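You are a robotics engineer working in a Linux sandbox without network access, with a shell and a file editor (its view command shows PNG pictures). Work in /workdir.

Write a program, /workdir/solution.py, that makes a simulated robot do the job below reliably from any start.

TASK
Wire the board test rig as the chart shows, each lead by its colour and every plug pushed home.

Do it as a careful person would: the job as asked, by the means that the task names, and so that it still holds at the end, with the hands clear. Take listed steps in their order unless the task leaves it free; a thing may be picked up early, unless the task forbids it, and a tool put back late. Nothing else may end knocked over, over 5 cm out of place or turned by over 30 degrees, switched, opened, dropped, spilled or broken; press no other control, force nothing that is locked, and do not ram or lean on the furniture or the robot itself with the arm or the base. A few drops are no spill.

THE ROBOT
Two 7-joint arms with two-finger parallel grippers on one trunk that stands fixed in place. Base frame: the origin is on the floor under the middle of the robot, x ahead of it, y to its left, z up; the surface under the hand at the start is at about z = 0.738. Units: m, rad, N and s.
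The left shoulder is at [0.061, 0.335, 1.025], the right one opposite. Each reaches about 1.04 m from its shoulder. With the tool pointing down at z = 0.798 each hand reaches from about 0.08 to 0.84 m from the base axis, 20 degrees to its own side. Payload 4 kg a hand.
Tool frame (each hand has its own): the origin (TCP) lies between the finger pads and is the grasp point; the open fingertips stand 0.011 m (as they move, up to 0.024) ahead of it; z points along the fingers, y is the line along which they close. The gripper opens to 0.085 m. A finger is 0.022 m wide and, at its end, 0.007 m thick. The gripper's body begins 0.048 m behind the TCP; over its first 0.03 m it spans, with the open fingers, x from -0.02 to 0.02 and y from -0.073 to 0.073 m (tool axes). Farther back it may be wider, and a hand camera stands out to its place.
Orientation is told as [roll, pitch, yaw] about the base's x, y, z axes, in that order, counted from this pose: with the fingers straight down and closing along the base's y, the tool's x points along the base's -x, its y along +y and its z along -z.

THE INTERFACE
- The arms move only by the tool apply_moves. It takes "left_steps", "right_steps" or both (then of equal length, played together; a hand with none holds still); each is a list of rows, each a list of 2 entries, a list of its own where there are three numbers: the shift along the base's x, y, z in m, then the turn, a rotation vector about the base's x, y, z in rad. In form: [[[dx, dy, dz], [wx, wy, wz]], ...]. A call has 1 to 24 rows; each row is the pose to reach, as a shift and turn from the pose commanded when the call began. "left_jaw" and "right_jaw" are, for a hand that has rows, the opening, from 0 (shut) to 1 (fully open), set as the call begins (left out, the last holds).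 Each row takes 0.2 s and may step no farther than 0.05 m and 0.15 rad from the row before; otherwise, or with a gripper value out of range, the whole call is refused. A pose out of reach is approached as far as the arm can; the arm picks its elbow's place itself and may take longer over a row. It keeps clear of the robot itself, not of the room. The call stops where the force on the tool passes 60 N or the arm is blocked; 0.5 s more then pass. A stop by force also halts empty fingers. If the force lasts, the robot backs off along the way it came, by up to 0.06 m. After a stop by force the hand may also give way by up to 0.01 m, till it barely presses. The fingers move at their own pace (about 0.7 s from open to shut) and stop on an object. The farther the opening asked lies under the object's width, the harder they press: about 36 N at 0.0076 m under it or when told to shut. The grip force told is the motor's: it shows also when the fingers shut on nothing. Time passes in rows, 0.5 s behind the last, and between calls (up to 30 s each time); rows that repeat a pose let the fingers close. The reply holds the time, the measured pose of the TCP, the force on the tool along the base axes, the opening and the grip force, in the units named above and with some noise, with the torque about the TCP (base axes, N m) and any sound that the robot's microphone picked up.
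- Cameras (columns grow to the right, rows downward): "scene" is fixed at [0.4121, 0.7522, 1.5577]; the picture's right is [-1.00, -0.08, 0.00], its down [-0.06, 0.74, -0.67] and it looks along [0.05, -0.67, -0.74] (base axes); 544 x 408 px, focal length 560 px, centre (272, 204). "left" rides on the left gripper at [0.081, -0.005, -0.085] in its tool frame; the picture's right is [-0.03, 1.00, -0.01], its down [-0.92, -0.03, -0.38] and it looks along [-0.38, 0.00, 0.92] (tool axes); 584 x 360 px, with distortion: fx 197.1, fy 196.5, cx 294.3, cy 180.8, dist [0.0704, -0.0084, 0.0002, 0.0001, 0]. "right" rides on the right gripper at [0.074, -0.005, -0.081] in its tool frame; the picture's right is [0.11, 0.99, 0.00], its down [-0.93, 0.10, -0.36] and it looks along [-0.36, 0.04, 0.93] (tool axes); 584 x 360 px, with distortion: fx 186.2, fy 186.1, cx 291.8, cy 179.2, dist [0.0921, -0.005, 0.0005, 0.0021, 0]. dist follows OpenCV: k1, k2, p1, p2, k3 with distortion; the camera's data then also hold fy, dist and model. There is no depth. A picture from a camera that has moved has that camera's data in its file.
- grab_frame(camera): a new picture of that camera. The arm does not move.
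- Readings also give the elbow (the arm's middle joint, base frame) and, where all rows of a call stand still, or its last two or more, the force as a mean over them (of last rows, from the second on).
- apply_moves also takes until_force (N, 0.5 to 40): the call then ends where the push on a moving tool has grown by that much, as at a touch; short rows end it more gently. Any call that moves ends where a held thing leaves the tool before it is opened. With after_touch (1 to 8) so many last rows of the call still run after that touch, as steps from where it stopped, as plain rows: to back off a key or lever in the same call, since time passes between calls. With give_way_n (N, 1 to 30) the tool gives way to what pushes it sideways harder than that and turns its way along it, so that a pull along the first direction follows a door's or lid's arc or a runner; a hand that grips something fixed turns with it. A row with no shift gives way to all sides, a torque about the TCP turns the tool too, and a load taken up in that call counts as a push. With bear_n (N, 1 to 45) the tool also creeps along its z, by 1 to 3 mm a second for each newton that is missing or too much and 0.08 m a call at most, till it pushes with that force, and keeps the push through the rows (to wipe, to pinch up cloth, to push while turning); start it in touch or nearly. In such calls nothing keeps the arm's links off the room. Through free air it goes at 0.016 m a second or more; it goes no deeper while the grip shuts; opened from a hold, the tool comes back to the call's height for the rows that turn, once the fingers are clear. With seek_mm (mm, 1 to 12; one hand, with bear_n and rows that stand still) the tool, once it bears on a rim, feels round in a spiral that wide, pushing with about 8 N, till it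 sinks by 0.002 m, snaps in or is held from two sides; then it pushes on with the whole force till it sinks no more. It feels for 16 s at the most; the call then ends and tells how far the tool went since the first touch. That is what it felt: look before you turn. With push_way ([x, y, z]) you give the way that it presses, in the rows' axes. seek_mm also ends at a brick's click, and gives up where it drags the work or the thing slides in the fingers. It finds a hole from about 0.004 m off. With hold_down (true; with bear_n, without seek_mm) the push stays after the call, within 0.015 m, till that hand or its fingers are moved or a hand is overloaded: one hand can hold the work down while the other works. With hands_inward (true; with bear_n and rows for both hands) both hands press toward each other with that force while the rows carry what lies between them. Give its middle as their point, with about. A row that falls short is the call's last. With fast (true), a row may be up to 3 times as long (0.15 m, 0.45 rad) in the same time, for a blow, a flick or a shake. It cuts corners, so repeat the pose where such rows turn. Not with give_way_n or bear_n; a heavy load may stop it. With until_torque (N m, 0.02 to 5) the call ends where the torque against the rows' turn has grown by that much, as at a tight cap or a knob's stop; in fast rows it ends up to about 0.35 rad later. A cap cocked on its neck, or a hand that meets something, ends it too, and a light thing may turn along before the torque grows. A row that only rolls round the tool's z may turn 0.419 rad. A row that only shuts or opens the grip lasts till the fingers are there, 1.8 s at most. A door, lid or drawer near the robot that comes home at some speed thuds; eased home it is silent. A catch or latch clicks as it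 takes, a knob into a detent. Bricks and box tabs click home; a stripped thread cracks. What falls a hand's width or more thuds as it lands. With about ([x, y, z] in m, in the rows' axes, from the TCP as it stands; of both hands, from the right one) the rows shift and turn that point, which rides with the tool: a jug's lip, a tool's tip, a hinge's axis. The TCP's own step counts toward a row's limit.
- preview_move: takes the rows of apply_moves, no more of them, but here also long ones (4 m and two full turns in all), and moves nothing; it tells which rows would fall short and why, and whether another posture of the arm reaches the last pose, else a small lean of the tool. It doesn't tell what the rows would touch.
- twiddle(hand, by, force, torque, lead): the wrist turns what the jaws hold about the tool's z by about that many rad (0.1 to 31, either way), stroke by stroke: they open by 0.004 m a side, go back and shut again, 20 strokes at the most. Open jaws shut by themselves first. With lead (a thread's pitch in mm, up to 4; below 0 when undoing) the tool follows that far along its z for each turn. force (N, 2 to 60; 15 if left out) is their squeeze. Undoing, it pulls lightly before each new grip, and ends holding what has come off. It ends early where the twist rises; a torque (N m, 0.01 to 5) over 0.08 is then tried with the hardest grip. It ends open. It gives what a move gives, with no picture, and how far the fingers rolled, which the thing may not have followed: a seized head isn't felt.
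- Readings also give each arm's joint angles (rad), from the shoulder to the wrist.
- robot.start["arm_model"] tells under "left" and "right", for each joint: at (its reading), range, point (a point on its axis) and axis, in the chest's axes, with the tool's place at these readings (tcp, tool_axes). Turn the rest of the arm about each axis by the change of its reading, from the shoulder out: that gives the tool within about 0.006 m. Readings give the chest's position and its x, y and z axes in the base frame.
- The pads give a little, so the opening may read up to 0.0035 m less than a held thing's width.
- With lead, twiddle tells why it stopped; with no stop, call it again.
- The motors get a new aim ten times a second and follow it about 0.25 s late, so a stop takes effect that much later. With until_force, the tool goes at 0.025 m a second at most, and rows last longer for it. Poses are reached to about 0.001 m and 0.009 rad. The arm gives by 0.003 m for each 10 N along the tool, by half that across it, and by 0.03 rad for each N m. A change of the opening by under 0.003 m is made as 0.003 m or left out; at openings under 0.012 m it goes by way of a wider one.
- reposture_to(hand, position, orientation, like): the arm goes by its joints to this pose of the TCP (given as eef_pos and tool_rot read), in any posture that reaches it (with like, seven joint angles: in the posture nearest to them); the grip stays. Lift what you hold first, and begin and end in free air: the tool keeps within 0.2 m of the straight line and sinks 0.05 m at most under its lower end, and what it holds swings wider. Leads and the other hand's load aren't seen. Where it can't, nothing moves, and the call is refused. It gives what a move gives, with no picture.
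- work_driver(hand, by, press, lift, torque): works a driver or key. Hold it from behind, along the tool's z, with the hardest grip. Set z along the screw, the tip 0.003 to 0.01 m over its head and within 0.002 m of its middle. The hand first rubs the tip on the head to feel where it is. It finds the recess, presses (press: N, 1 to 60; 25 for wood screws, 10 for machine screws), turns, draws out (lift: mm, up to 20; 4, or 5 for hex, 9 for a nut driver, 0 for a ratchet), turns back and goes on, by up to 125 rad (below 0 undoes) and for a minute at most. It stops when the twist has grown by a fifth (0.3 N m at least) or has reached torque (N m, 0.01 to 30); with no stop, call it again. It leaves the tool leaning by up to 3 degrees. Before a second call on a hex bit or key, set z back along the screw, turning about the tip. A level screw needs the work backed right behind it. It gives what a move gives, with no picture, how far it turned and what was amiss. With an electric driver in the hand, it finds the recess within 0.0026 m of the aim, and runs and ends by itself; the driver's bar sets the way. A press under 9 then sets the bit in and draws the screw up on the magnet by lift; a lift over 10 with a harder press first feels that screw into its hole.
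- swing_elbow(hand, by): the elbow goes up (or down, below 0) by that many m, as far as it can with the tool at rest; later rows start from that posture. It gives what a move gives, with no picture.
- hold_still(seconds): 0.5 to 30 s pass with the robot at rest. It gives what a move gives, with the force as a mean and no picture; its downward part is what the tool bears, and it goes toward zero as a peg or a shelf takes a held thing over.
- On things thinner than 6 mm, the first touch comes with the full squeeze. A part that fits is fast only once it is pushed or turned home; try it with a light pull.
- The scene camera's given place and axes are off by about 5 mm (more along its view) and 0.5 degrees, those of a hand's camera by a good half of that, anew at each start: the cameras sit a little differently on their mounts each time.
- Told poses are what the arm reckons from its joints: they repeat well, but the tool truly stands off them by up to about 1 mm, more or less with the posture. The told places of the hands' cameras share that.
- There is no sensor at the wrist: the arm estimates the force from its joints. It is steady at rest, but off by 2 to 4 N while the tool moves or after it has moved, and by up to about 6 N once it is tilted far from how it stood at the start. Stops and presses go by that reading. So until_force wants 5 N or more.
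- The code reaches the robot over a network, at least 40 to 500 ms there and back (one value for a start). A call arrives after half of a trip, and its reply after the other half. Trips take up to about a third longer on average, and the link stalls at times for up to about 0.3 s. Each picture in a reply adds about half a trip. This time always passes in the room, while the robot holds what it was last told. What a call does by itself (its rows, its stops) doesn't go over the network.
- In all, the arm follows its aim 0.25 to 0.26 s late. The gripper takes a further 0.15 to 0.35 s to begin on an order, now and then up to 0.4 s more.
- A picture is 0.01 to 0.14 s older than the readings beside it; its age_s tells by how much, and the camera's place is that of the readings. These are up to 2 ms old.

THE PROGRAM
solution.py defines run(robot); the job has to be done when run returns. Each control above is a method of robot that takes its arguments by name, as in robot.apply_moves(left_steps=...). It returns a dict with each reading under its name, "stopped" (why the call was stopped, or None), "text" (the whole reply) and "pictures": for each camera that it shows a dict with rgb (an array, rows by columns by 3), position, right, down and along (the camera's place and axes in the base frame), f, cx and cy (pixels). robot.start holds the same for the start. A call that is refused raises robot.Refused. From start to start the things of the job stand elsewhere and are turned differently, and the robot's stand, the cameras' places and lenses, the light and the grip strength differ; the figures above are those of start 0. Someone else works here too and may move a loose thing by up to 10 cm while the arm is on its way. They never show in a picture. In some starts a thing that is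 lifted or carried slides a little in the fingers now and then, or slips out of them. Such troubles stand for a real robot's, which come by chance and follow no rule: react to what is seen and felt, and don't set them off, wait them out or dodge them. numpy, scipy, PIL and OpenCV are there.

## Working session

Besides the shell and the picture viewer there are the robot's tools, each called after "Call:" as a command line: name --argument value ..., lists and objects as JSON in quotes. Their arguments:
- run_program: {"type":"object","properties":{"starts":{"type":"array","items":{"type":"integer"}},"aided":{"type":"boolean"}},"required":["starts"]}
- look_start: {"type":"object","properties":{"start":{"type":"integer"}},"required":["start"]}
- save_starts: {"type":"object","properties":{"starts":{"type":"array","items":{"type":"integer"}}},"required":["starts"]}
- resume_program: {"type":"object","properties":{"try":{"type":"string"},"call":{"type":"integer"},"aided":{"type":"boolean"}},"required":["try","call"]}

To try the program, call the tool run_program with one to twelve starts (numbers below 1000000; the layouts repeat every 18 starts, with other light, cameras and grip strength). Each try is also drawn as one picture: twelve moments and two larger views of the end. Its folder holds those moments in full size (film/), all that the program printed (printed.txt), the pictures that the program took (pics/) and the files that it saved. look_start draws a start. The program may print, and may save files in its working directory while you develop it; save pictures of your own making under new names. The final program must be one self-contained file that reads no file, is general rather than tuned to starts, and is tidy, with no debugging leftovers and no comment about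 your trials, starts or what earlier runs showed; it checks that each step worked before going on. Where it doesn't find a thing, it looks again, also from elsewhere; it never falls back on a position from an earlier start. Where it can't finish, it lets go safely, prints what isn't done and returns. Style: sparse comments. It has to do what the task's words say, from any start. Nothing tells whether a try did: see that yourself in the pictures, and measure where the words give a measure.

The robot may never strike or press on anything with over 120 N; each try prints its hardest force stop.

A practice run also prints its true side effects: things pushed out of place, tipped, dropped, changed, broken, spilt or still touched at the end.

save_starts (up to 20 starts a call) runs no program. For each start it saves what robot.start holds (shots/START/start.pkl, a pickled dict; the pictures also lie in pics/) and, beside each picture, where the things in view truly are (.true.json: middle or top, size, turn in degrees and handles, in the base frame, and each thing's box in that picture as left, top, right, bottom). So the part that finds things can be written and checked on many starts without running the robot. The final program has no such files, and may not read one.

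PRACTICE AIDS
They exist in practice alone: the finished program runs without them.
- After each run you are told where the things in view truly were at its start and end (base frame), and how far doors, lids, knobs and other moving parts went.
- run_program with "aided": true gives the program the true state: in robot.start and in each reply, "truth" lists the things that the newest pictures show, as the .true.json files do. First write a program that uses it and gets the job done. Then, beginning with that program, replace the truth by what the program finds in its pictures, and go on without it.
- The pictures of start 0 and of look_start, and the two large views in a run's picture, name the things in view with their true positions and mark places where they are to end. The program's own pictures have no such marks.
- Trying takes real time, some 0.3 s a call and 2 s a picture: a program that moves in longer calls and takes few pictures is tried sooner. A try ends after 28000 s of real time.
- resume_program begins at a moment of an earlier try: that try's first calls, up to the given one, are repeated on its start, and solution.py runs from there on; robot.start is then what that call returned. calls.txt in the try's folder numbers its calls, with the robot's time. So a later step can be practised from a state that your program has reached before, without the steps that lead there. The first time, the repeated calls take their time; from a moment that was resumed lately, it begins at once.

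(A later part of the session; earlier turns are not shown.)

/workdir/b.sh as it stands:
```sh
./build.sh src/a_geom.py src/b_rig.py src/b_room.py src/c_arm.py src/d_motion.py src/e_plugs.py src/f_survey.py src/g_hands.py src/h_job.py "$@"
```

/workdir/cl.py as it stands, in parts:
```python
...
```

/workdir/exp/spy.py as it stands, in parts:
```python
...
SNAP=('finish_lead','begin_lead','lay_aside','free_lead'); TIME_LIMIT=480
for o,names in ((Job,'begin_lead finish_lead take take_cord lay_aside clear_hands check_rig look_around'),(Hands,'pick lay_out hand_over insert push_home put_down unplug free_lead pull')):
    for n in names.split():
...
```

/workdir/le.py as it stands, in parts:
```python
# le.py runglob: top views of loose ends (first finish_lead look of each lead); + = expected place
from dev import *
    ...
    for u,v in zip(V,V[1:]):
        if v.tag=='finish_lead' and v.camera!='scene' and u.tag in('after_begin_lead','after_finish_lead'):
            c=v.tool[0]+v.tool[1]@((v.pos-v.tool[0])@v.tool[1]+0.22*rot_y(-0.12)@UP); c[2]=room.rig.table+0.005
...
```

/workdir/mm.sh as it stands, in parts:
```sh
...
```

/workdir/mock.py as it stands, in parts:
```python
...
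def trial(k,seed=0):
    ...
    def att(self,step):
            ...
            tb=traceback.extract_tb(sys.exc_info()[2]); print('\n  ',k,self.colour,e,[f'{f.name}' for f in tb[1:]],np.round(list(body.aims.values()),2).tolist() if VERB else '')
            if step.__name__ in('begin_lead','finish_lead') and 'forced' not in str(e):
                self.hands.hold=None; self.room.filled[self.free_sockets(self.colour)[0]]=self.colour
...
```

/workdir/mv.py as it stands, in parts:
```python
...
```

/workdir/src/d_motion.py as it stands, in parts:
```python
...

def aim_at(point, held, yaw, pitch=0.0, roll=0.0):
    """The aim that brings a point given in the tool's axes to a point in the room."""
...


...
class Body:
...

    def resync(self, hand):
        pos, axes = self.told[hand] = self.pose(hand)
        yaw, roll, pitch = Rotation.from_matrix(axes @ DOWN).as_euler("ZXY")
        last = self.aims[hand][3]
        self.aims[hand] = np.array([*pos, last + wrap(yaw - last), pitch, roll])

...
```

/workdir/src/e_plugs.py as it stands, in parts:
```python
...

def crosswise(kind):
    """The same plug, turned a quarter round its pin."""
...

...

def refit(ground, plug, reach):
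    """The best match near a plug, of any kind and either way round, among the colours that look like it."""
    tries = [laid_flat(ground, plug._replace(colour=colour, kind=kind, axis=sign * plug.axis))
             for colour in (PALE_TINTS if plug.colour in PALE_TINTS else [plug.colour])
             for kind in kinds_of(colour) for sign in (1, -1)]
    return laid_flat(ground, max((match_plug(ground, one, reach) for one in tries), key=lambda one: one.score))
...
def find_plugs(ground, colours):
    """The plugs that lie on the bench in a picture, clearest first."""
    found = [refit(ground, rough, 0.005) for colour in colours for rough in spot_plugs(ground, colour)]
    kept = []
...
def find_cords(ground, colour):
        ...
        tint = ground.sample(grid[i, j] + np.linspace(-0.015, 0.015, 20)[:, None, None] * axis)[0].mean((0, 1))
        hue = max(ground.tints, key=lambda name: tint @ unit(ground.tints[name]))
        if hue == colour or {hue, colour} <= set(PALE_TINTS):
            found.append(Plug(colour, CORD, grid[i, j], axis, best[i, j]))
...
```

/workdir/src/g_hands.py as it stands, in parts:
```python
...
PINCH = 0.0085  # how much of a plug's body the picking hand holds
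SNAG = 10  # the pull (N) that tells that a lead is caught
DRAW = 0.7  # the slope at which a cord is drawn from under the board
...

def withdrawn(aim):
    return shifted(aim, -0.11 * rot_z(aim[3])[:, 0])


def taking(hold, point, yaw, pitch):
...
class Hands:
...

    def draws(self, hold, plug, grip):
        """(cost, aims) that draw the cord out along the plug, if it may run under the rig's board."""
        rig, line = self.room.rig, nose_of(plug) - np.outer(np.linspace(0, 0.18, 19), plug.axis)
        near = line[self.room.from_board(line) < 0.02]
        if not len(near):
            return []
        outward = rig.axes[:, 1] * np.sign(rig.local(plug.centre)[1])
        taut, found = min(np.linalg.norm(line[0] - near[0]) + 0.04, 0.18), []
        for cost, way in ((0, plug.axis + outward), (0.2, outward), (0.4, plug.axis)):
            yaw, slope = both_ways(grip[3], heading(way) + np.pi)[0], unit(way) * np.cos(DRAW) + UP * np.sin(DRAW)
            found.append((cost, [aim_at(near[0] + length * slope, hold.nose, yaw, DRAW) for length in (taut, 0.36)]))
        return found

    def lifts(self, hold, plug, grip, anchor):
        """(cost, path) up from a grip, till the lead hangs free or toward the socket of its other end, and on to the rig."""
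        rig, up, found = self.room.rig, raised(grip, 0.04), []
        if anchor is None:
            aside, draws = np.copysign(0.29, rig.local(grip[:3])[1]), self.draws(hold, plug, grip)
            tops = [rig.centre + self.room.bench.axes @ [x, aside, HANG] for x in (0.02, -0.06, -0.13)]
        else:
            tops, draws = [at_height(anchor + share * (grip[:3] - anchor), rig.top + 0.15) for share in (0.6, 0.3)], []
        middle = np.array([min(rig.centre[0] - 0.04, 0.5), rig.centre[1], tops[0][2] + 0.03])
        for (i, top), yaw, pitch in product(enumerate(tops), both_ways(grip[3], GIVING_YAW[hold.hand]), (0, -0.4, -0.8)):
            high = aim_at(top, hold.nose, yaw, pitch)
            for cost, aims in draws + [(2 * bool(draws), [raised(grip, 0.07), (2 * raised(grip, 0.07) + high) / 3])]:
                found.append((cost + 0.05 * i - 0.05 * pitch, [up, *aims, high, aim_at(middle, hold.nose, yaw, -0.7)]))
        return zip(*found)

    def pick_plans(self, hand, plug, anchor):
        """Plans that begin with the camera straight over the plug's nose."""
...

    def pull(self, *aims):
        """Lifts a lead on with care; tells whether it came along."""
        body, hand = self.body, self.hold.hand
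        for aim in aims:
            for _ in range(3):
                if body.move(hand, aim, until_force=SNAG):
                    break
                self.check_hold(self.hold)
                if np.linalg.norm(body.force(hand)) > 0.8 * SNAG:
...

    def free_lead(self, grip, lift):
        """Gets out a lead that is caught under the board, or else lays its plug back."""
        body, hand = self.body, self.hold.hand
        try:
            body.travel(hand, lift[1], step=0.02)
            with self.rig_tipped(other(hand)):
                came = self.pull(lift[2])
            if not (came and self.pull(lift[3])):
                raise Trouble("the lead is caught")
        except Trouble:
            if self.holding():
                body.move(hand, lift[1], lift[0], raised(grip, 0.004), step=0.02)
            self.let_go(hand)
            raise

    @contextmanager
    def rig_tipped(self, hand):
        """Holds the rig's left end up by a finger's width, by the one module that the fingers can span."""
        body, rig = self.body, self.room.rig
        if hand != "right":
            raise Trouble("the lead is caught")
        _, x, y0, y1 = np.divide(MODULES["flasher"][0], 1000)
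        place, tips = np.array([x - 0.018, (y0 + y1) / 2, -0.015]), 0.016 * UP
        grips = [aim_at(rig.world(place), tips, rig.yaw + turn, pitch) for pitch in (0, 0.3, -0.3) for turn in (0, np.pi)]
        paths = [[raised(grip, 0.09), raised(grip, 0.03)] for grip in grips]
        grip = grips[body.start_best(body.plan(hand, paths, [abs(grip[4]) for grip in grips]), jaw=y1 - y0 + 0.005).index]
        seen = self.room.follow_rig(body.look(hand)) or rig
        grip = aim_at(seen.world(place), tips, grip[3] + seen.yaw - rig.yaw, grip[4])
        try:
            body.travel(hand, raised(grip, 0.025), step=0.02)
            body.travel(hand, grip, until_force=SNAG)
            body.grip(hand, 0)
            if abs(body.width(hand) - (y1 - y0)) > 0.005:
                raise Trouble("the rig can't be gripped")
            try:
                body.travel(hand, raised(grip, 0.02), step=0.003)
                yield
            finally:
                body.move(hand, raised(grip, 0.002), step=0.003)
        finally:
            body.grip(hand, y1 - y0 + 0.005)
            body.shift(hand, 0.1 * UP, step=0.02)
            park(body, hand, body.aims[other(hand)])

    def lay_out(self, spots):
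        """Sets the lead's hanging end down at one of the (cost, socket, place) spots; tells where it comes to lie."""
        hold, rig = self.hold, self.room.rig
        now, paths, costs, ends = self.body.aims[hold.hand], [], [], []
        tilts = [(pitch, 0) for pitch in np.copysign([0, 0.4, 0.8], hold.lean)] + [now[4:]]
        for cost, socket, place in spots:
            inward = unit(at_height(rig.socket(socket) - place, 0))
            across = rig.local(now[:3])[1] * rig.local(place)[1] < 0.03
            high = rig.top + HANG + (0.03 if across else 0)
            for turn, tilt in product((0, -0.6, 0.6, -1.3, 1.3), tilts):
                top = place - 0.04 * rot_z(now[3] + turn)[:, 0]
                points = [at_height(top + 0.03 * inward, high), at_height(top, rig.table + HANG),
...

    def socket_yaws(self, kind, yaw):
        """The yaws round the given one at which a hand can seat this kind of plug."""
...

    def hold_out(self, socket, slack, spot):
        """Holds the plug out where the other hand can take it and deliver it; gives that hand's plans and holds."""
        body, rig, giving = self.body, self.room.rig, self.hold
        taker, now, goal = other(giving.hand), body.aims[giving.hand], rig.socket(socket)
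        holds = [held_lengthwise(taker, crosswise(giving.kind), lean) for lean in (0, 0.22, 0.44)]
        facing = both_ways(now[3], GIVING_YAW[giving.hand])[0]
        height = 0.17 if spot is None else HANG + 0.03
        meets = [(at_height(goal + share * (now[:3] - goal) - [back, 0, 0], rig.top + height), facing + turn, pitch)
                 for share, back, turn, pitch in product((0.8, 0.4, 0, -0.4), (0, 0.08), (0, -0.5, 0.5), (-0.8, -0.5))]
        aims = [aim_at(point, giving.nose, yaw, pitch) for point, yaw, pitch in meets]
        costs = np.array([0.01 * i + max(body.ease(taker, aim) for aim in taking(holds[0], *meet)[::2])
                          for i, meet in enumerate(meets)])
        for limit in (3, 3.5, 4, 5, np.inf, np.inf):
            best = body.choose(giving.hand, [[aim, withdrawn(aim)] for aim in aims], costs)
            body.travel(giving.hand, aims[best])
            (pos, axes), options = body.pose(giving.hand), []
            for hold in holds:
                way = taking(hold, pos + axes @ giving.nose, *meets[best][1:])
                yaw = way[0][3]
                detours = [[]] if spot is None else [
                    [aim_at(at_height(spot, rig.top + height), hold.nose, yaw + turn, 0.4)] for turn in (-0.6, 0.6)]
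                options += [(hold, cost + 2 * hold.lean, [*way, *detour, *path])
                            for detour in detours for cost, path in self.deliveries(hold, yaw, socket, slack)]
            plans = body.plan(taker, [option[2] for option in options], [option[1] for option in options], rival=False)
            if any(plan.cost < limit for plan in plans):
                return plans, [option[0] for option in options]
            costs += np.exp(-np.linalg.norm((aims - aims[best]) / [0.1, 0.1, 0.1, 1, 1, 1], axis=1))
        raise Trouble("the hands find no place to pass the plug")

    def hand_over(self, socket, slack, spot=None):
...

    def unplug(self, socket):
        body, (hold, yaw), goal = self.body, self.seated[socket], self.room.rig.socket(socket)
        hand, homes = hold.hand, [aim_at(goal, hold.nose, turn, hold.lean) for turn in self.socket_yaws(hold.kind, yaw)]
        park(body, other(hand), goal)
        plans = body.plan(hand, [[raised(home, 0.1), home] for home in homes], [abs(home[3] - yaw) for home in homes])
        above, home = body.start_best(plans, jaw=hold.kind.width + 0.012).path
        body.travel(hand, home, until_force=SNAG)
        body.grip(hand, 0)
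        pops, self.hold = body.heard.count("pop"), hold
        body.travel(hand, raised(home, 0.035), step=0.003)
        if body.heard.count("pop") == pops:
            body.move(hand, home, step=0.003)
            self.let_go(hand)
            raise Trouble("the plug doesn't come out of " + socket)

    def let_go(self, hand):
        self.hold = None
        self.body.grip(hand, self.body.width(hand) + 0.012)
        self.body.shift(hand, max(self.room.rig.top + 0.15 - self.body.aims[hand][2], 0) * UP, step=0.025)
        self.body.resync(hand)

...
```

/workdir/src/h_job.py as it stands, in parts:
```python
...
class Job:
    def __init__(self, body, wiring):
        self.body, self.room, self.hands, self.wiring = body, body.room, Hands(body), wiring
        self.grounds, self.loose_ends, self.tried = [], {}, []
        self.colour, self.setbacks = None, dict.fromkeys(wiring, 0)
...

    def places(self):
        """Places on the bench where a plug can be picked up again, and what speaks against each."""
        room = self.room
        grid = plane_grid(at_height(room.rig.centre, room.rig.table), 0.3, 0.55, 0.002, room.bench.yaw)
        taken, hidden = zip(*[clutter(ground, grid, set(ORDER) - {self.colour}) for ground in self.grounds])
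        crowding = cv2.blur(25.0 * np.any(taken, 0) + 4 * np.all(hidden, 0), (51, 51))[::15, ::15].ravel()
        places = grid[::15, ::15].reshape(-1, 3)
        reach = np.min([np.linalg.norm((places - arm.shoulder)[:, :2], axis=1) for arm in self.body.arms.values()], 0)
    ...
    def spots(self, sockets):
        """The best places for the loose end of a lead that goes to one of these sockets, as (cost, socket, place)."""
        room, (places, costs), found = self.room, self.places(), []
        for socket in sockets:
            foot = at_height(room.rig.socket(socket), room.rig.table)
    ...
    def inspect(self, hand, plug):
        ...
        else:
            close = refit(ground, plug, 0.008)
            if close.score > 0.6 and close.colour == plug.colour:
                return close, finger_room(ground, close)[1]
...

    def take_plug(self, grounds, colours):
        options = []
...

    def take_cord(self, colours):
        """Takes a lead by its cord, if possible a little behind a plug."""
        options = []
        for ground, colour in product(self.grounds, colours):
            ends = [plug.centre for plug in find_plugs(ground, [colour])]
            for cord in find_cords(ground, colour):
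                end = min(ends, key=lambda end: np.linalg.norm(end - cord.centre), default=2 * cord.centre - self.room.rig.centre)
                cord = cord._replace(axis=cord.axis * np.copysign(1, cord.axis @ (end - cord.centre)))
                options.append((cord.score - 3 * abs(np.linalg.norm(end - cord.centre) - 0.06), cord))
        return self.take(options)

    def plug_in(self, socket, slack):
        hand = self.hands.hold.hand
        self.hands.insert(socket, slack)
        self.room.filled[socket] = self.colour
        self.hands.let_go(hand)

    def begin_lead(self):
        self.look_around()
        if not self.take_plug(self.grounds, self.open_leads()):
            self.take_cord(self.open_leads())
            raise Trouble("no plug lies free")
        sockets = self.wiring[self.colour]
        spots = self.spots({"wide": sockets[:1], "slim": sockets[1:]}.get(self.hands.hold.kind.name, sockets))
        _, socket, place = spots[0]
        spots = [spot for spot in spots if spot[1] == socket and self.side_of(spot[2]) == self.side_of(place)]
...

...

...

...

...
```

View /workdir/tmp/a.png

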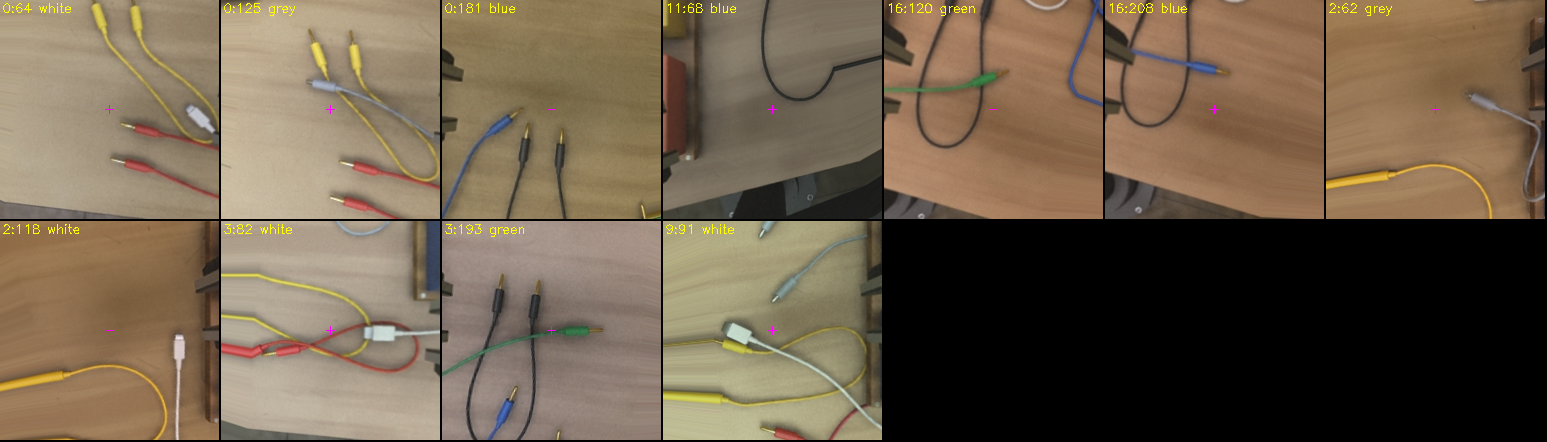

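```bash
cd /workdir && python3 cl.py 025_start9 43 50; python3 cl.py 025_start16 43 47; python3 cl.py 025_start16 70 74; python3 cl.py 025_start16 153 164; python3 mv.py 025 3 0.9 9:35,40,s52 16:35,159,s169
```

```text
43 pick app l 9 [0.725, 0.15, 0.861] [-0.0, 0.68, -1.92] [-1.9, -9.4, -6.9] 0.0095 
44 pull app l 5 [0.738, 0.197, 0.898] [-0.03, 0.67, -1.94] [-1.4, -2.6, -1.0] 0.0101 
45 pull app l 4 [0.738, 0.198, 0.898] [-0.04, 0.66, -1.95] [-1.0, -2.2, -1.6] 0.0101 
46 pull app l 4 [0.738, 0.197, 0.898] [-0.03, 0.67, -1.94] [-1.4, -1.9, -0.7] 0.0101 
47 free_lead app l 3 [0.73, 0.163, 0.869] [0.01, 0.7, -1.89] [1.1, -0.3, 2.1] 0.0095 
48 free_lead app l 10 [0.697, 0.182, 0.766] [0.0, 0.0, -1.61] [-0.7, 0.5, 3.8] 0.0095 
49 free_lead app l 1 [0.697, 0.181, 0.766] [0.0, 0.01, -1.61] [-0.8, 0.7, 3.7] 0.0213 
50 free_lead app l 7 [0.697, 0.182, 0.938] [0.0, 0.01, -1.61] [0.5, 1.3, -0.1] 0.0213 
43 pick app l 8 [0.62, 0.371, 0.86] [0.0, 0.7, -1.35] [2.0, -4.2, -2.9] 0.0096 
44 pull app l 6 [0.608, 0.423, 0.904] [-0.0, 0.69, -1.36] [1.0, -6.0, -3.5] 0.0096 
45 pull app l 4 [0.607, 0.424, 0.905] [-0.0, 0.69, -1.35] [1.3, -5.8, -4.6] 0.0096 
46 pull app l 4 [0.607, 0.423, 0.905] [-0.0, 0.69, -1.36] [1.5, -6.5, -3.7] 0.0096 
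47 free_lead app l 4 [0.619, 0.378, 0.86] [0.0, 0.71, -1.34] [0.6, -0.6, 1.0] 0.0096 
70 pick app l 10 [0.597, 0.389, 0.872] [0.0, 0.7, -1.54] [-0.2, -0.3, -0.5] 0.0096 
71 pull app l 5 [0.597, 0.423, 0.902] [0.0, 0.69, -1.55] [1.9, -3.8, -2.2] 0.0096 
72 pull app l 4 [0.597, 0.423, 0.902] [-0.0, 0.69, -1.55] [1.7, -3.1, -4.2] 0.0096 
73 pull app l 4 [0.597, 0.423, 0.903] [0.0, 0.68, -1.55] [1.2, -4.8, -5.0] 0.0096 
74 free_lead app l 3 [0.597, 0.393, 0.873] [0.0, 0.72, -1.53] [-0.2, 1.3, -1.0] 0.0096 
153 pull app l 4 [0.587, 0.379, 0.943] [0.0, -0.0, -2.08] [1.4, -2.2, -4.4] 0.01 
154 pull app l 1 [0.584, 0.375, 0.949] [0.0, -0.0, -2.06] [2.3, -4.2, -6.0] 0.01 
155 pull app l 1 [0.581, 0.376, 0.952] [0.01, -0.0, -2.06] [4.9, -7.3, -13.2] 0.01 
156 pull app l 7 [0.528, 0.359, 1.061] [0.0, 0.0, -1.83] [1.4, -2.9, -9.8] 0.01 
157 free_lead app l 13 [0.639, 0.402, 0.843] [-0.01, 0.0, -2.3] [0.0, 0.0, 1.6] 0.01 
158 free_lead app r 15 [0.515, 0.184, 0.89] [-0.0, -0.0, -2.76] [-0.6, 0.5, 0.2] 0.0712 
160 free_lead app r 4 [0.476, 0.176, 0.824] [0.0, -0.01, -2.63] [-1.0, 0.6, -0.1] 0.0712 
161 free_lead app r 1 [0.475, 0.177, 0.807] [0.0, -0.0, -2.63] [-1.1, -0.6, 1.6] 0.0712 
162 free_lead app r 1 [0.475, 0.176, 0.807] [0.0, -0.0, -2.63] [-0.3, 1.0, 0.8] 0.0712 
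163 free_lead app r 5 [0.475, 0.176, 0.907] [0.0, -0.0, -2.63] [0.3, 0.0, -0.2] 0.0712 
164 free_lead app r 14 [0.62, -0.241, 1.017] [-0.01, -0.0, -2.62] [-0.7, 1.3, 0.3] 0.0712 
```

View /workdir/tmp/a.png

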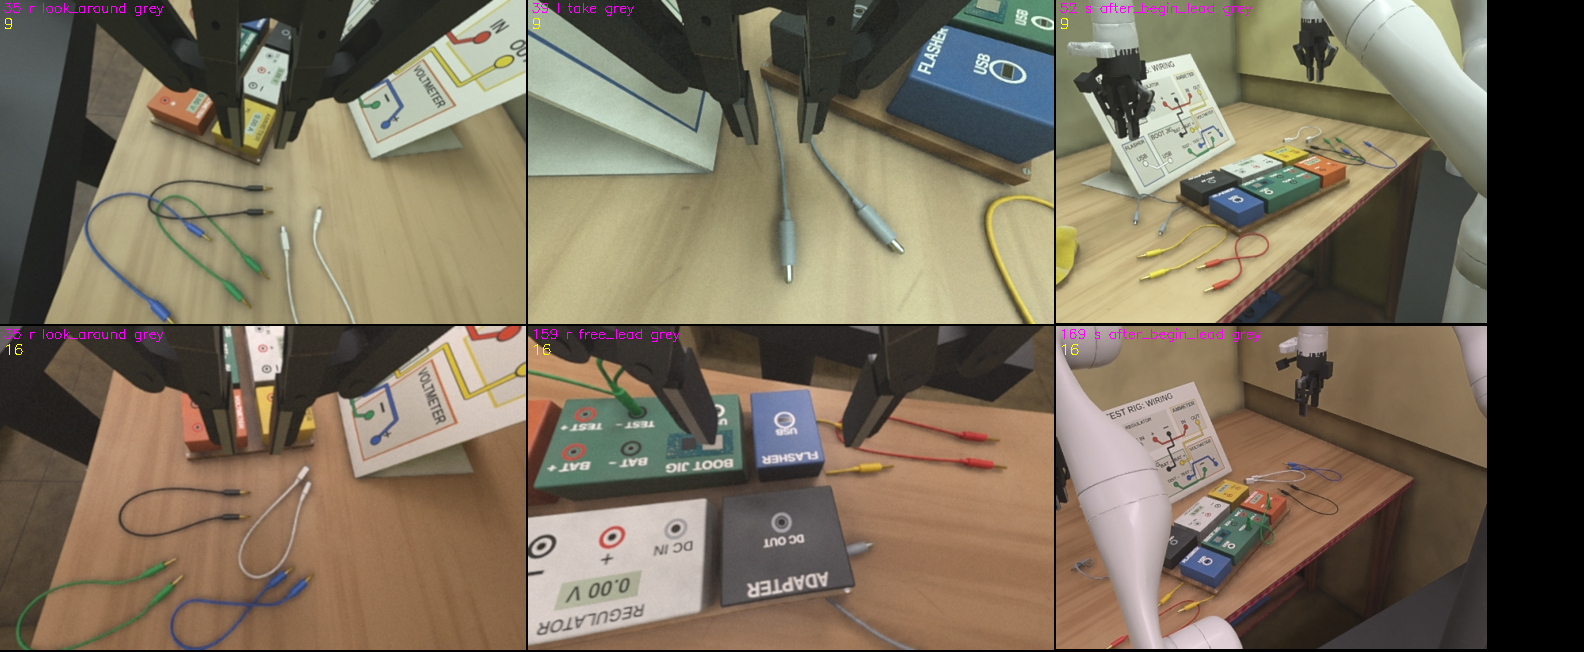

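```bash
cd /workdir
cat > tmp/e.py <<'EOF'
from ed import *
fn('g','withdrawn','''
def withdrawn(aim):
    return shifted(aim, aim_axes(aim) @ [0.01, 0, -0.1])
''')
fn('g','taking','''
def offering(hold, point, yaw, pitch=-1.4):
    """The aim that holds a plug out from the side, its rear tipped toward the robot so that the cord droops that way."""
    return aim_at(point, hold.nose, yaw, pitch, 0.6 * SIDES[hold.hand])


def taking(hold, point, offer):
    """The way in to a plug that is held out; closing across the other hand's grip sets the plug straight."""
    ahead, over, _ = aim_axes(offer).T
    over = over * np.sign(over[2])
    yaw, pitch, roll = angles_of(np.column_stack([over, np.cross(ahead, over), ahead]), np.pi)
    at = aim_at(point, hold.nose, yaw, pitch + hold.lean, roll)
    return shifted(at, 0.06 * over - 0.04 * ahead), shifted(at, -0.012 * ahead), at
''')
sub('d','def aim_at(','''def angles_of(axes, near_yaw):
    yaw, roll, pitch = Rotation.from_matrix(axes @ DOWN).as_euler("ZXY")
    return near_yaw + wrap(yaw - near_yaw), pitch, roll


def aim_at(''')
fn('d','resync','''
    def resync(self, hand):
        pos, axes = self.told[hand] = self.pose(hand)
        self.aims[hand] = np.array([*pos, *angles_of(axes, self.aims[hand][3])])
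''')
sub('g','SNAG = 10 ','SNAG = 7 ')
fn('g','draws','''
    def draws(self, hold, plug, grip):
        """(cost, aims) that draw the cord out along the plug, if it may run under the rig's board."""
        rig, line = self.room.rig, nose_of(plug) - np.outer(np.linspace(0, 0.2, 21), plug.axis)
        near = line[self.room.from_board(line) < 0.02]
        if not len(near):
            return []
        outward, found = rig.axes[:, 1] * np.sign(rig.local(plug.centre)[1]), []
        for cost, way in ((0, plug.axis + outward), (0.2, outward), (0.4, plug.axis)):
            yaw, slope = both_ways(grip[3], heading(way) + np.pi)[0], unit(way) * np.cos(DRAW) + UP * np.sin(DRAW)
            found.append((cost, [aim_at(near[0] + length * slope, hold.nose, yaw, DRAW)
                                 for length in (max(np.linalg.norm(line[0] - near[0]), 0.08), 0.36)]))
        return found
''')
fn('g','lifts','''
    def lifts(self, hold, plug, grip, anchor):
        """Costs and paths up from a grip, till the lead hangs free or toward its other end's socket, and on to the rig."""
        rig, up, found = self.room.rig, raised(grip, 0.04), []
        if anchor is None:
            aside, draws = np.copysign(0.29, rig.local(grip[:3])[1]), self.draws(hold, plug, grip)
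            tops = [rig.centre + self.room.bench.axes @ [x, aside, HANG] for x in (0.02, -0.06, -0.13)]
        else:
            tops, draws = [at_height(anchor + share * (grip[:3] - anchor), rig.top + 0.16) for share in (0.6, 0.3)], []
        middle = np.array([min(rig.centre[0], 0.52), rig.centre[1], tops[0][2] + 0.03])
        for (i, top), yaw, pitch in product(enumerate(tops), both_ways(grip[3], GIVING_YAW[hold.hand]), (0, -0.4, -0.8)):
            high = aim_at(top, hold.nose, yaw, pitch)
            for cost, aims in draws + [(2 * bool(draws), [raised(grip, 0.07), (2 * raised(grip, 0.07) + high) / 3])]:
                found.append((cost + 0.05 * i, [up, *aims, high, offering(hold, middle, yaw)]))
        return zip(*found)
''')
fn('g','pull','''
    def pull(self, *aims):
        """Lifts a lead on with care; tells whether it came along."""
        for aim in aims:
            if not any(self.body.move(self.hold.hand, aim, until_force=SNAG) or self.check_hold(self.hold) for _ in range(2)):
                return False
        return True
''')
fn('g','free_lead','''
    def free_lead(self, grip, lift):
        """Gets out a lead that is caught under the board, or else lays its plug back."""
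        body, hold = self.body, self.hold
        slack, out = [aim_at(aim[:3] + aim_axes(aim) @ hold.nose, hold.nose, aim[3]) for aim in lift[1:3]]
        try:
            body.travel(hold.hand, slack, step=0.02)
            with self.rig_tipped(other(hold.hand)):
                came = self.pull(out)
            if not (came and self.pull(lift[3])):
                raise Trouble("the lead is caught")
        except Trouble:
            if self.holding():
                body.move(hold.hand, slack, lift[0], raised(grip, 0.004), step=0.02)
            self.let_go(hold.hand)
            raise
''')
t=open('src/g_hands.py').read(); a=t.index('    @contextmanager'); b=t.index('    def socket_yaws')
t=t[:a]+'''    @contextmanager
    def rig_tipped(self, hand):
        """Holds the rig's left end up by a finger's width, by the one module that the fingers can span."""
        body, rig = self.body, self.room.rig
        if hand != "right":
            raise Trouble("the lead is caught")
        x0, x1, _, y = np.divide(MODULES["adapter"][0], 1000)
        place, tips = np.array([(x0 + x1) / 2, y - 0.013, -0.02]), 0.012 * UP
        grips = [aim_at(rig.world(place), tips, rig.yaw + turn, sign * pitch)
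                 for pitch in (0.3, 0.15, 0.5) for sign, turn in ((-1, 0.5 * np.pi), (1, 1.5 * np.pi))]
        plans = body.plan(hand, [[raised(grip, 0.1), raised(grip, 0.05)] for grip in grips], 0.1 * np.arange(len(grips)))
        grip = grips[body.start_best(plans, jaw=FULL_OPENING).index]
        seen = self.room.follow_rig(body.look(hand)) or rig
        try:
            for play in (0, 0.0015, -0.0015, 0.003, -0.003):
                aim = aim_at(seen.world(place + [play, 0, 0]), tips, grip[3] + seen.yaw - rig.yaw, grip[4])
                body.travel(hand, raised(aim, 0.03), step=0.02)
                if body.move(hand, aim, until_force=12) or body.aims[hand][2] < aim[2] + 0.008:
                    body.grip(hand, 0)
                    break
            if not x1 - x0 - 0.005 < body.width(hand) < FULL_OPENING - 0.001:
                raise Trouble("the rig can't be gripped")
            try:
                body.shift(hand, 0.022 * UP, step=0.003)
                yield
            finally:
                body.shift(hand, -0.02 * UP, step=0.003)
        finally:
            body.grip(hand, FULL_OPENING)
            body.shift(hand, 0.1 * UP, step=0.02)
            park(body, hand, body.aims[other(hand)])

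    def lay_out(self, spots):
        """Sets the lead's hanging end down at one of the (cost, socket, place) spots; tells the place."""
        hold, rig = self.hold, self.room.rig
        now, paths, costs, places = self.body.aims[hold.hand], [], [], []
        for (cost, socket, place), turn, pitch in product(spots, (0, -0.6, 0.6, -1.3, 1.3), (0, 0.45, 0.9)):
            inward, yaw = unit(at_height(rig.socket(socket) - place, 0)), now[3] + turn
            top = place - (0.04 + 0.03 * pitch) * rot_z(yaw)[:, 0] + (0.24 + 0.045 * pitch + hold.kind.body + hold.kind.pin) * UP
            points = [top + 0.02 * inward + 0.12 * UP, top + 0.02 * (UP - inward), top + 0.08 * inward - 0.06 * UP]
            paths.append([aim_at(point, hold.nose, yaw, pitch + hold.lean) for point in points])
            costs.append(cost)
            places.append(place)
        return places[self.follow(paths, costs)]

'''+t[b:]
open('src/g_hands.py','w').write(t)
fn('g','hold_out','''
    def hold_out(self, socket, slack, spot):
        """Holds the plug out where the other hand can take it and deliver it; gives that hand's plans and holds."""
        body, rig, giving = self.body, self.room.rig, self.hold
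        taker, now = other(giving.hand), body.aims[giving.hand]
        holds = [held_lengthwise(taker, crosswise(giving.kind), lean) for lean in (0, 0.22, 0.44)]
        facing = both_ways(now[3], GIVING_YAW[giving.hand])[0]
        goal = rig.socket(socket) + 0.19 * UP if spot is None else rig.centre + (HANG + 0.03) * UP
        meets = [(at_height(goal + share * (now[:3] - goal) + [ahead, 0, 0], goal[2]), facing + turn, pitch)
                 for share, ahead, turn, pitch in product((0.8, 0.4, 0, -0.4), (0, -0.08, 0.08), (0, -0.5, 0.5), (-1.4,))]
        aims = [offering(giving, *meet) for meet in meets]
        costs = np.array([0.01 * i + body.ease(taker, taking(holds[0], meets[i][0], aim)[0]) for i, aim in enumerate(aims)])
        for limit in (3, 3.5, 4, 5, np.inf, np.inf):
            best = body.choose(giving.hand, [[aim, withdrawn(aim)] for aim in aims], costs)
            body.travel(giving.hand, aims[best])
            (pos, axes), options = body.pose(giving.hand), []
            for hold in holds:
                way = taking(hold, pos + axes @ giving.nose, aims[best])
                yaw = way[0][3]
                detours = [[]] if spot is None else [
                    [aim_at(spot + HANG * UP, hold.nose, yaw + turn, 0.7)] for turn in (-0.6, 0.6)]
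                options += [(hold, cost + 2 * hold.lean, [*way, *detour, *path])
                            for detour in detours for cost, path in self.deliveries(hold, yaw, socket, slack)]
            plans = body.plan(taker, [option[2] for option in options], [option[1] for option in options], rival=False)
            if any(plan.cost < limit for plan in plans):
                return plans, [option[0] for option in options]
            costs += np.exp(-np.linalg.norm((aims - aims[best]) / [0.1, 0.1, 0.1, 1, 1, 1], axis=1))
        raise Trouble("the hands find no place to pass the plug")
''')
fn('g','unplug','''
    def unplug(self, socket):
        """Pulls a plug out again and lifts its lead clear."""
        body, (hold, yaw), goal = self.body, self.seated[socket], self.room.rig.socket(socket)
        hand, yaws = hold.hand, self.socket_yaws(hold.kind, yaw)
        paths = [[aim_at(goal + height * UP, hold.nose, turn, hold.lean + tilt)
                  for height, tilt in ((0.1, 0), (0, 0), (0.035, 0), (HANG - 0.05, 0.5))] for turn in yaws]
        park(body, other(hand), goal)
        _, home, out, high = body.start_best(body.plan(hand, paths, np.abs(yaws - yaw)), jaw=hold.kind.width + 0.012).path
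        body.travel(hand, home, until_force=15)
        body.grip(hand, 0)
        self.check_hold(hold)
        self.hold = hold
        body.travel(hand, out, step=0.003)
        self.check_hold(hold)
        del self.room.filled[socket]
        body.heard = ""
        if not self.pull(high):
            raise Trouble("the lead is caught")
''')
sub('e','''def refit(ground, plug, reach):
    """The best match near a plug, of any kind and either way round, among the colours that look like it."""''','''def refit(ground, plug, reach, colours):
    """The best match near a plug, of any of these colours and their kinds, either way round."""''')
sub('e','''             for colour in (PALE_TINTS if plug.colour in PALE_TINTS else [plug.colour])
             for kind in''','''             for colour in colours for kind in''')
sub('e','''    found = [refit(ground, rough, 0.005) for colour in colours for rough in spot_plugs(ground, colour)]''','''    found = [refit(ground, rough, 0.005, look_alikes(colour)) for colour in colours for rough in spot_plugs(ground, colour)]''')
sub('e','def crosswise(','''def look_alikes(colour):
    return list(PALE_TINTS) if colour in PALE_TINTS else [colour]


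def crosswise(''')
sub('e','''        hue = max(ground.tints, key=lambda name: tint @ unit(ground.tints[name]))
        if hue == colour or {hue, colour} <= set(PALE_TINTS):''','''        if max(ground.tints, key=lambda name: tint @ unit(ground.tints[name])) in look_alikes(colour):''')
sub('h','''            close = refit(ground, plug, 0.008)
            if close.score > 0.6 and close.colour == plug.colour:''','''            close = refit(ground, plug, 0.008, [plug.colour])
            if close.score > 0.6:''')
sub('h','''    def places(self):
        """Places on the bench where a plug can''','''    def places(self, colour):
        """Places on the bench where this lead's plugs can''')
sub('h','set(ORDER) - {self.colour}','set(ORDER) - {colour}')
sub('h','(51, 51))[::15, ::15]','(41, 41))[::10, ::10]'); sub('h','grid[::15, ::15]','grid[::10, ::10]')
fn('h','spots','''
    def spots(self, colour, sockets):
        """The best places for the loose end of a lead that goes to one of these sockets, as (cost, socket, place)."""
        room, (places, costs), found = self.room, self.places(colour), []
        for place in self.bad_spots[colour]:
            costs += np.exp(-np.linalg.norm((places - place)[:, :2], axis=1) ** 2 / 0.04 ** 2)
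        for socket in sockets:
            foot = at_height(room.rig.socket(socket), room.rig.table)
            length = np.linalg.norm(places - foot, axis=1)
            totals = costs + 6 * length * np.mean(room.from_board(np.linspace(foot, places, 20)) < 0, 0) + 5 * (0.27 - length)
            found += [(totals[i], socket, places[i]) for i in np.flatnonzero((0.17 < length) & (length < 0.27))]
        if not found:
            raise Trouble("there is no room for the lead's loose end")
        found.sort(key=lambda spot: spot[0])
        _, socket, place = found[0]
        return [spot for spot in found if spot[1] == socket and self.side_of(spot[2]) == self.side_of(place)][:25]
''')
sub('h','self.places(), []\n        for place, cost in zip(places, costs):','self.places(self.colour), []\n        for place, cost in zip(places[::2], costs[::2]):')
fn('h','take_plug','''
    def take_plug(self, grounds, costs):
        """Takes a plug that lies free, of one of the colours that costs are given for."""
        options = []
        for ground in grounds:
            for plug in find_plugs(ground, list(costs)):
                crowding = finger_room(ground, plug)[0]
                if plug.score > 0.65 and crowding < 0.1:
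                    options.append((plug.score - 2 * crowding + 0.05 * (plug.kind.name == "wide") - costs[plug.colour], plug))
        return self.take(options)
''')
fn('h','take_cord','''
    def take_cord(self, colours):
        """Takes a lead by its cord, if possible a little behind a plug."""
        options, plugs = [], [plug for ground in self.grounds for plug in find_plugs(ground, colours)]
        for ground, colour in product(self.grounds, colours):
            for cord in find_cords(ground, colour):
                way = min((plug.centre - cord.centre for plug in plugs if plug.colour == colour),
                          key=np.linalg.norm, default=0.15 * unit(cord.centre - self.room.rig.centre))
                cord = cord._replace(axis=cord.axis * np.copysign(1, cord.axis @ way))
                options.append((cord.score - 4 * abs(np.linalg.norm(way) - 0.06), cord))
        return self.take(options)
''')
fn('h','plug_in','''
    def plug_in(self, socket, slack):
        hand = self.hands.hold.hand
        self.hands.insert(socket, slack)
        self.room.filled[socket] = self.colour
        self.hands.let_go(hand)
        if "pop" in self.body.heard:
            raise Trouble("a plug was heard coming out")

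    def toward(self, socket, place):
        return 0.04 * unit(at_height(place - self.room.rig.socket(socket), 0)) + 0.035 * UP

    def seat_first(self, spots):
        socket = spots[0][1]
        self.loose_ends[self.colour] = place = self.hands.lay_out(spots)
        self.plug_in(socket, self.toward(socket, place))
''')
fn('h','begin_lead','''
    def begin_lead(self):
        self.look_around()
        costs = {colour: 0.15 * self.spots(colour, self.wiring[colour])[0][0] + 0.03 * ORDER.index(colour) + 0.05 * self.setbacks[colour]
                 for colour in self.open_leads()}
        if not self.take_plug(self.grounds, costs):
            self.take_cord(self.open_leads())
            raise Trouble("no plug lies free")
        sockets = self.wiring[self.colour]
        spots = self.spots(self.colour, {"wide": sockets[:1], "slim": sockets[1:]}.get(self.hands.hold.kind.name, sockets))
        _, socket, place = spots[0]
        self.hands.hand_over(socket, self.toward(socket, place), place)
        self.seat_first(spots)
''')
fn('h','finish_lead','''
    def finish_lead(self):
        colour, place = self.colour, self.loose_ends[self.colour]
        anchor, (socket,) = self.anchor(colour), self.free_sockets(colour)
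        if not self.take_plug([self.look_down(place, 0.22)], {colour: 0}):
            self.look_around()
            if not self.take_plug(self.grounds, {colour: 0}):
                self.bad_spots[colour].append(place)
                self.hands.unplug(anchor)
                self.seat_first(self.spots(colour, [anchor]))
                raise Trouble("its second plug had to be laid out anew")
        slack = 0.08 * self.slack_side(anchor, socket) + 0.11 * UP
        self.hands.hand_over(socket, slack)
        self.plug_in(socket, slack)
''')
sub('h','''self.grounds, self.loose_ends, self.tried = [], {}, []''','''self.grounds, self.loose_ends, self.tried, self.bad_spots = [], {}, [], {colour: [] for colour in wiring}''')
fn('h','check_rig','''
    def check_rig(self):
        """Sees whether the rig has been moved, and which plug is out if one was heard coming out."""
        body, room = self.body, self.room
        hand = min(HANDS, key=lambda hand: np.linalg.norm(body.arms[hand].shoulder - room.rig.centre))
        park(body, other(hand), room.rig.centre)
        yaws = np.degrees(room.rig.yaw) + np.array([180, 160, 200])
        view = body.look_at(hand, room.rig.world([-0.03, 0, 0]), 0.28, yaws, [25, 40], 0.05)
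        rig = room.follow_rig(view) or room.rig
        bareness = {name: room.rig_top.bareness(view, rig, name) for name in room.filled}
        for name in sorted(bareness, key=bareness.get, reverse=True)[:body.heard.count("pop")]:
            del room.filled[name]
        body.heard = ""
''')
sub('mock.py',"            if step.__name__","            if step.__name__")
EOF
PYTHONPATH=. python3 tmp/e.py; bash mm.sh 1
```

```text
 0 grey the hands find no place to pass the plug ['begin_lead', 'hand_over', 'hold_out'] 
Traceback (most recent call last):
 File "/workdir/mock.py", line 80, in <module>
 for k in sys.argv[2:]: trial(int(k),int(sys.argv[1]))
 ~~~~~^^^^^^^^^^^^^^^^^^^^^^^^^
 File "/workdir/mock.py", line 75, in trial
 w=f_survey.survey(body); ts=m.t; J.append(Job(body,w)); J[0].work()
 ~~~~~~~~~^^
 File "/workdir/src/h_job.py", line 223, in work
 self.attempt(self.check_rig)
 ~~~~~~~~~~~~^^^^^^^^^^^^^^^^
 File "/workdir/mock.py", line 65, in att
 try: step()
 ~~~~^^
 File "/workdir/src/h_job.py", line 202, in check_rig
 bareness = {name: room.rig_top.bareness(view, rig, name) for name in room.filled}
 ^^^^^^^^^^^^^^^^^^^^^
AttributeError: 'NoneType' object has no attribute 'bareness'

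 9 green the left arm finds no clear way on ['begin_lead', 'seat_first', 'lay_out', 'follow', 'choose'] 
Traceback (most recent call last):
 File "/workdir/mock.py", line 80, in <module>
 for k in sys.argv[2:]: trial(int(k),int(sys.argv[1]))
 ~~~~~^^^^^^^^^^^^^^^^^^^^^^^^^
 File "/workdir/mock.py", line 75, in trial
 w=f_survey.survey(body); ts=m.t; J.append(Job(body,w)); J[0].work()
 ~~~~~~~~~^^
 File "/workdir/src/h_job.py", line 223, in work
 self.attempt(self.check_rig)
 ~~~~~~~~~~~~^^^^^^^^^^^^^^^^
 File "/workdir/mock.py", line 65, in att
 try: step()
 ~~~~^^
 File "/workdir/src/h_job.py", line 202, in check_rig
 bareness = {name: room.rig_top.bareness(view, rig, name) for name in room.filled}
 ^^^^^^^^^^^^^^^^^^^^^
AttributeError: 'NoneType' object has no attribute 'bareness'
```

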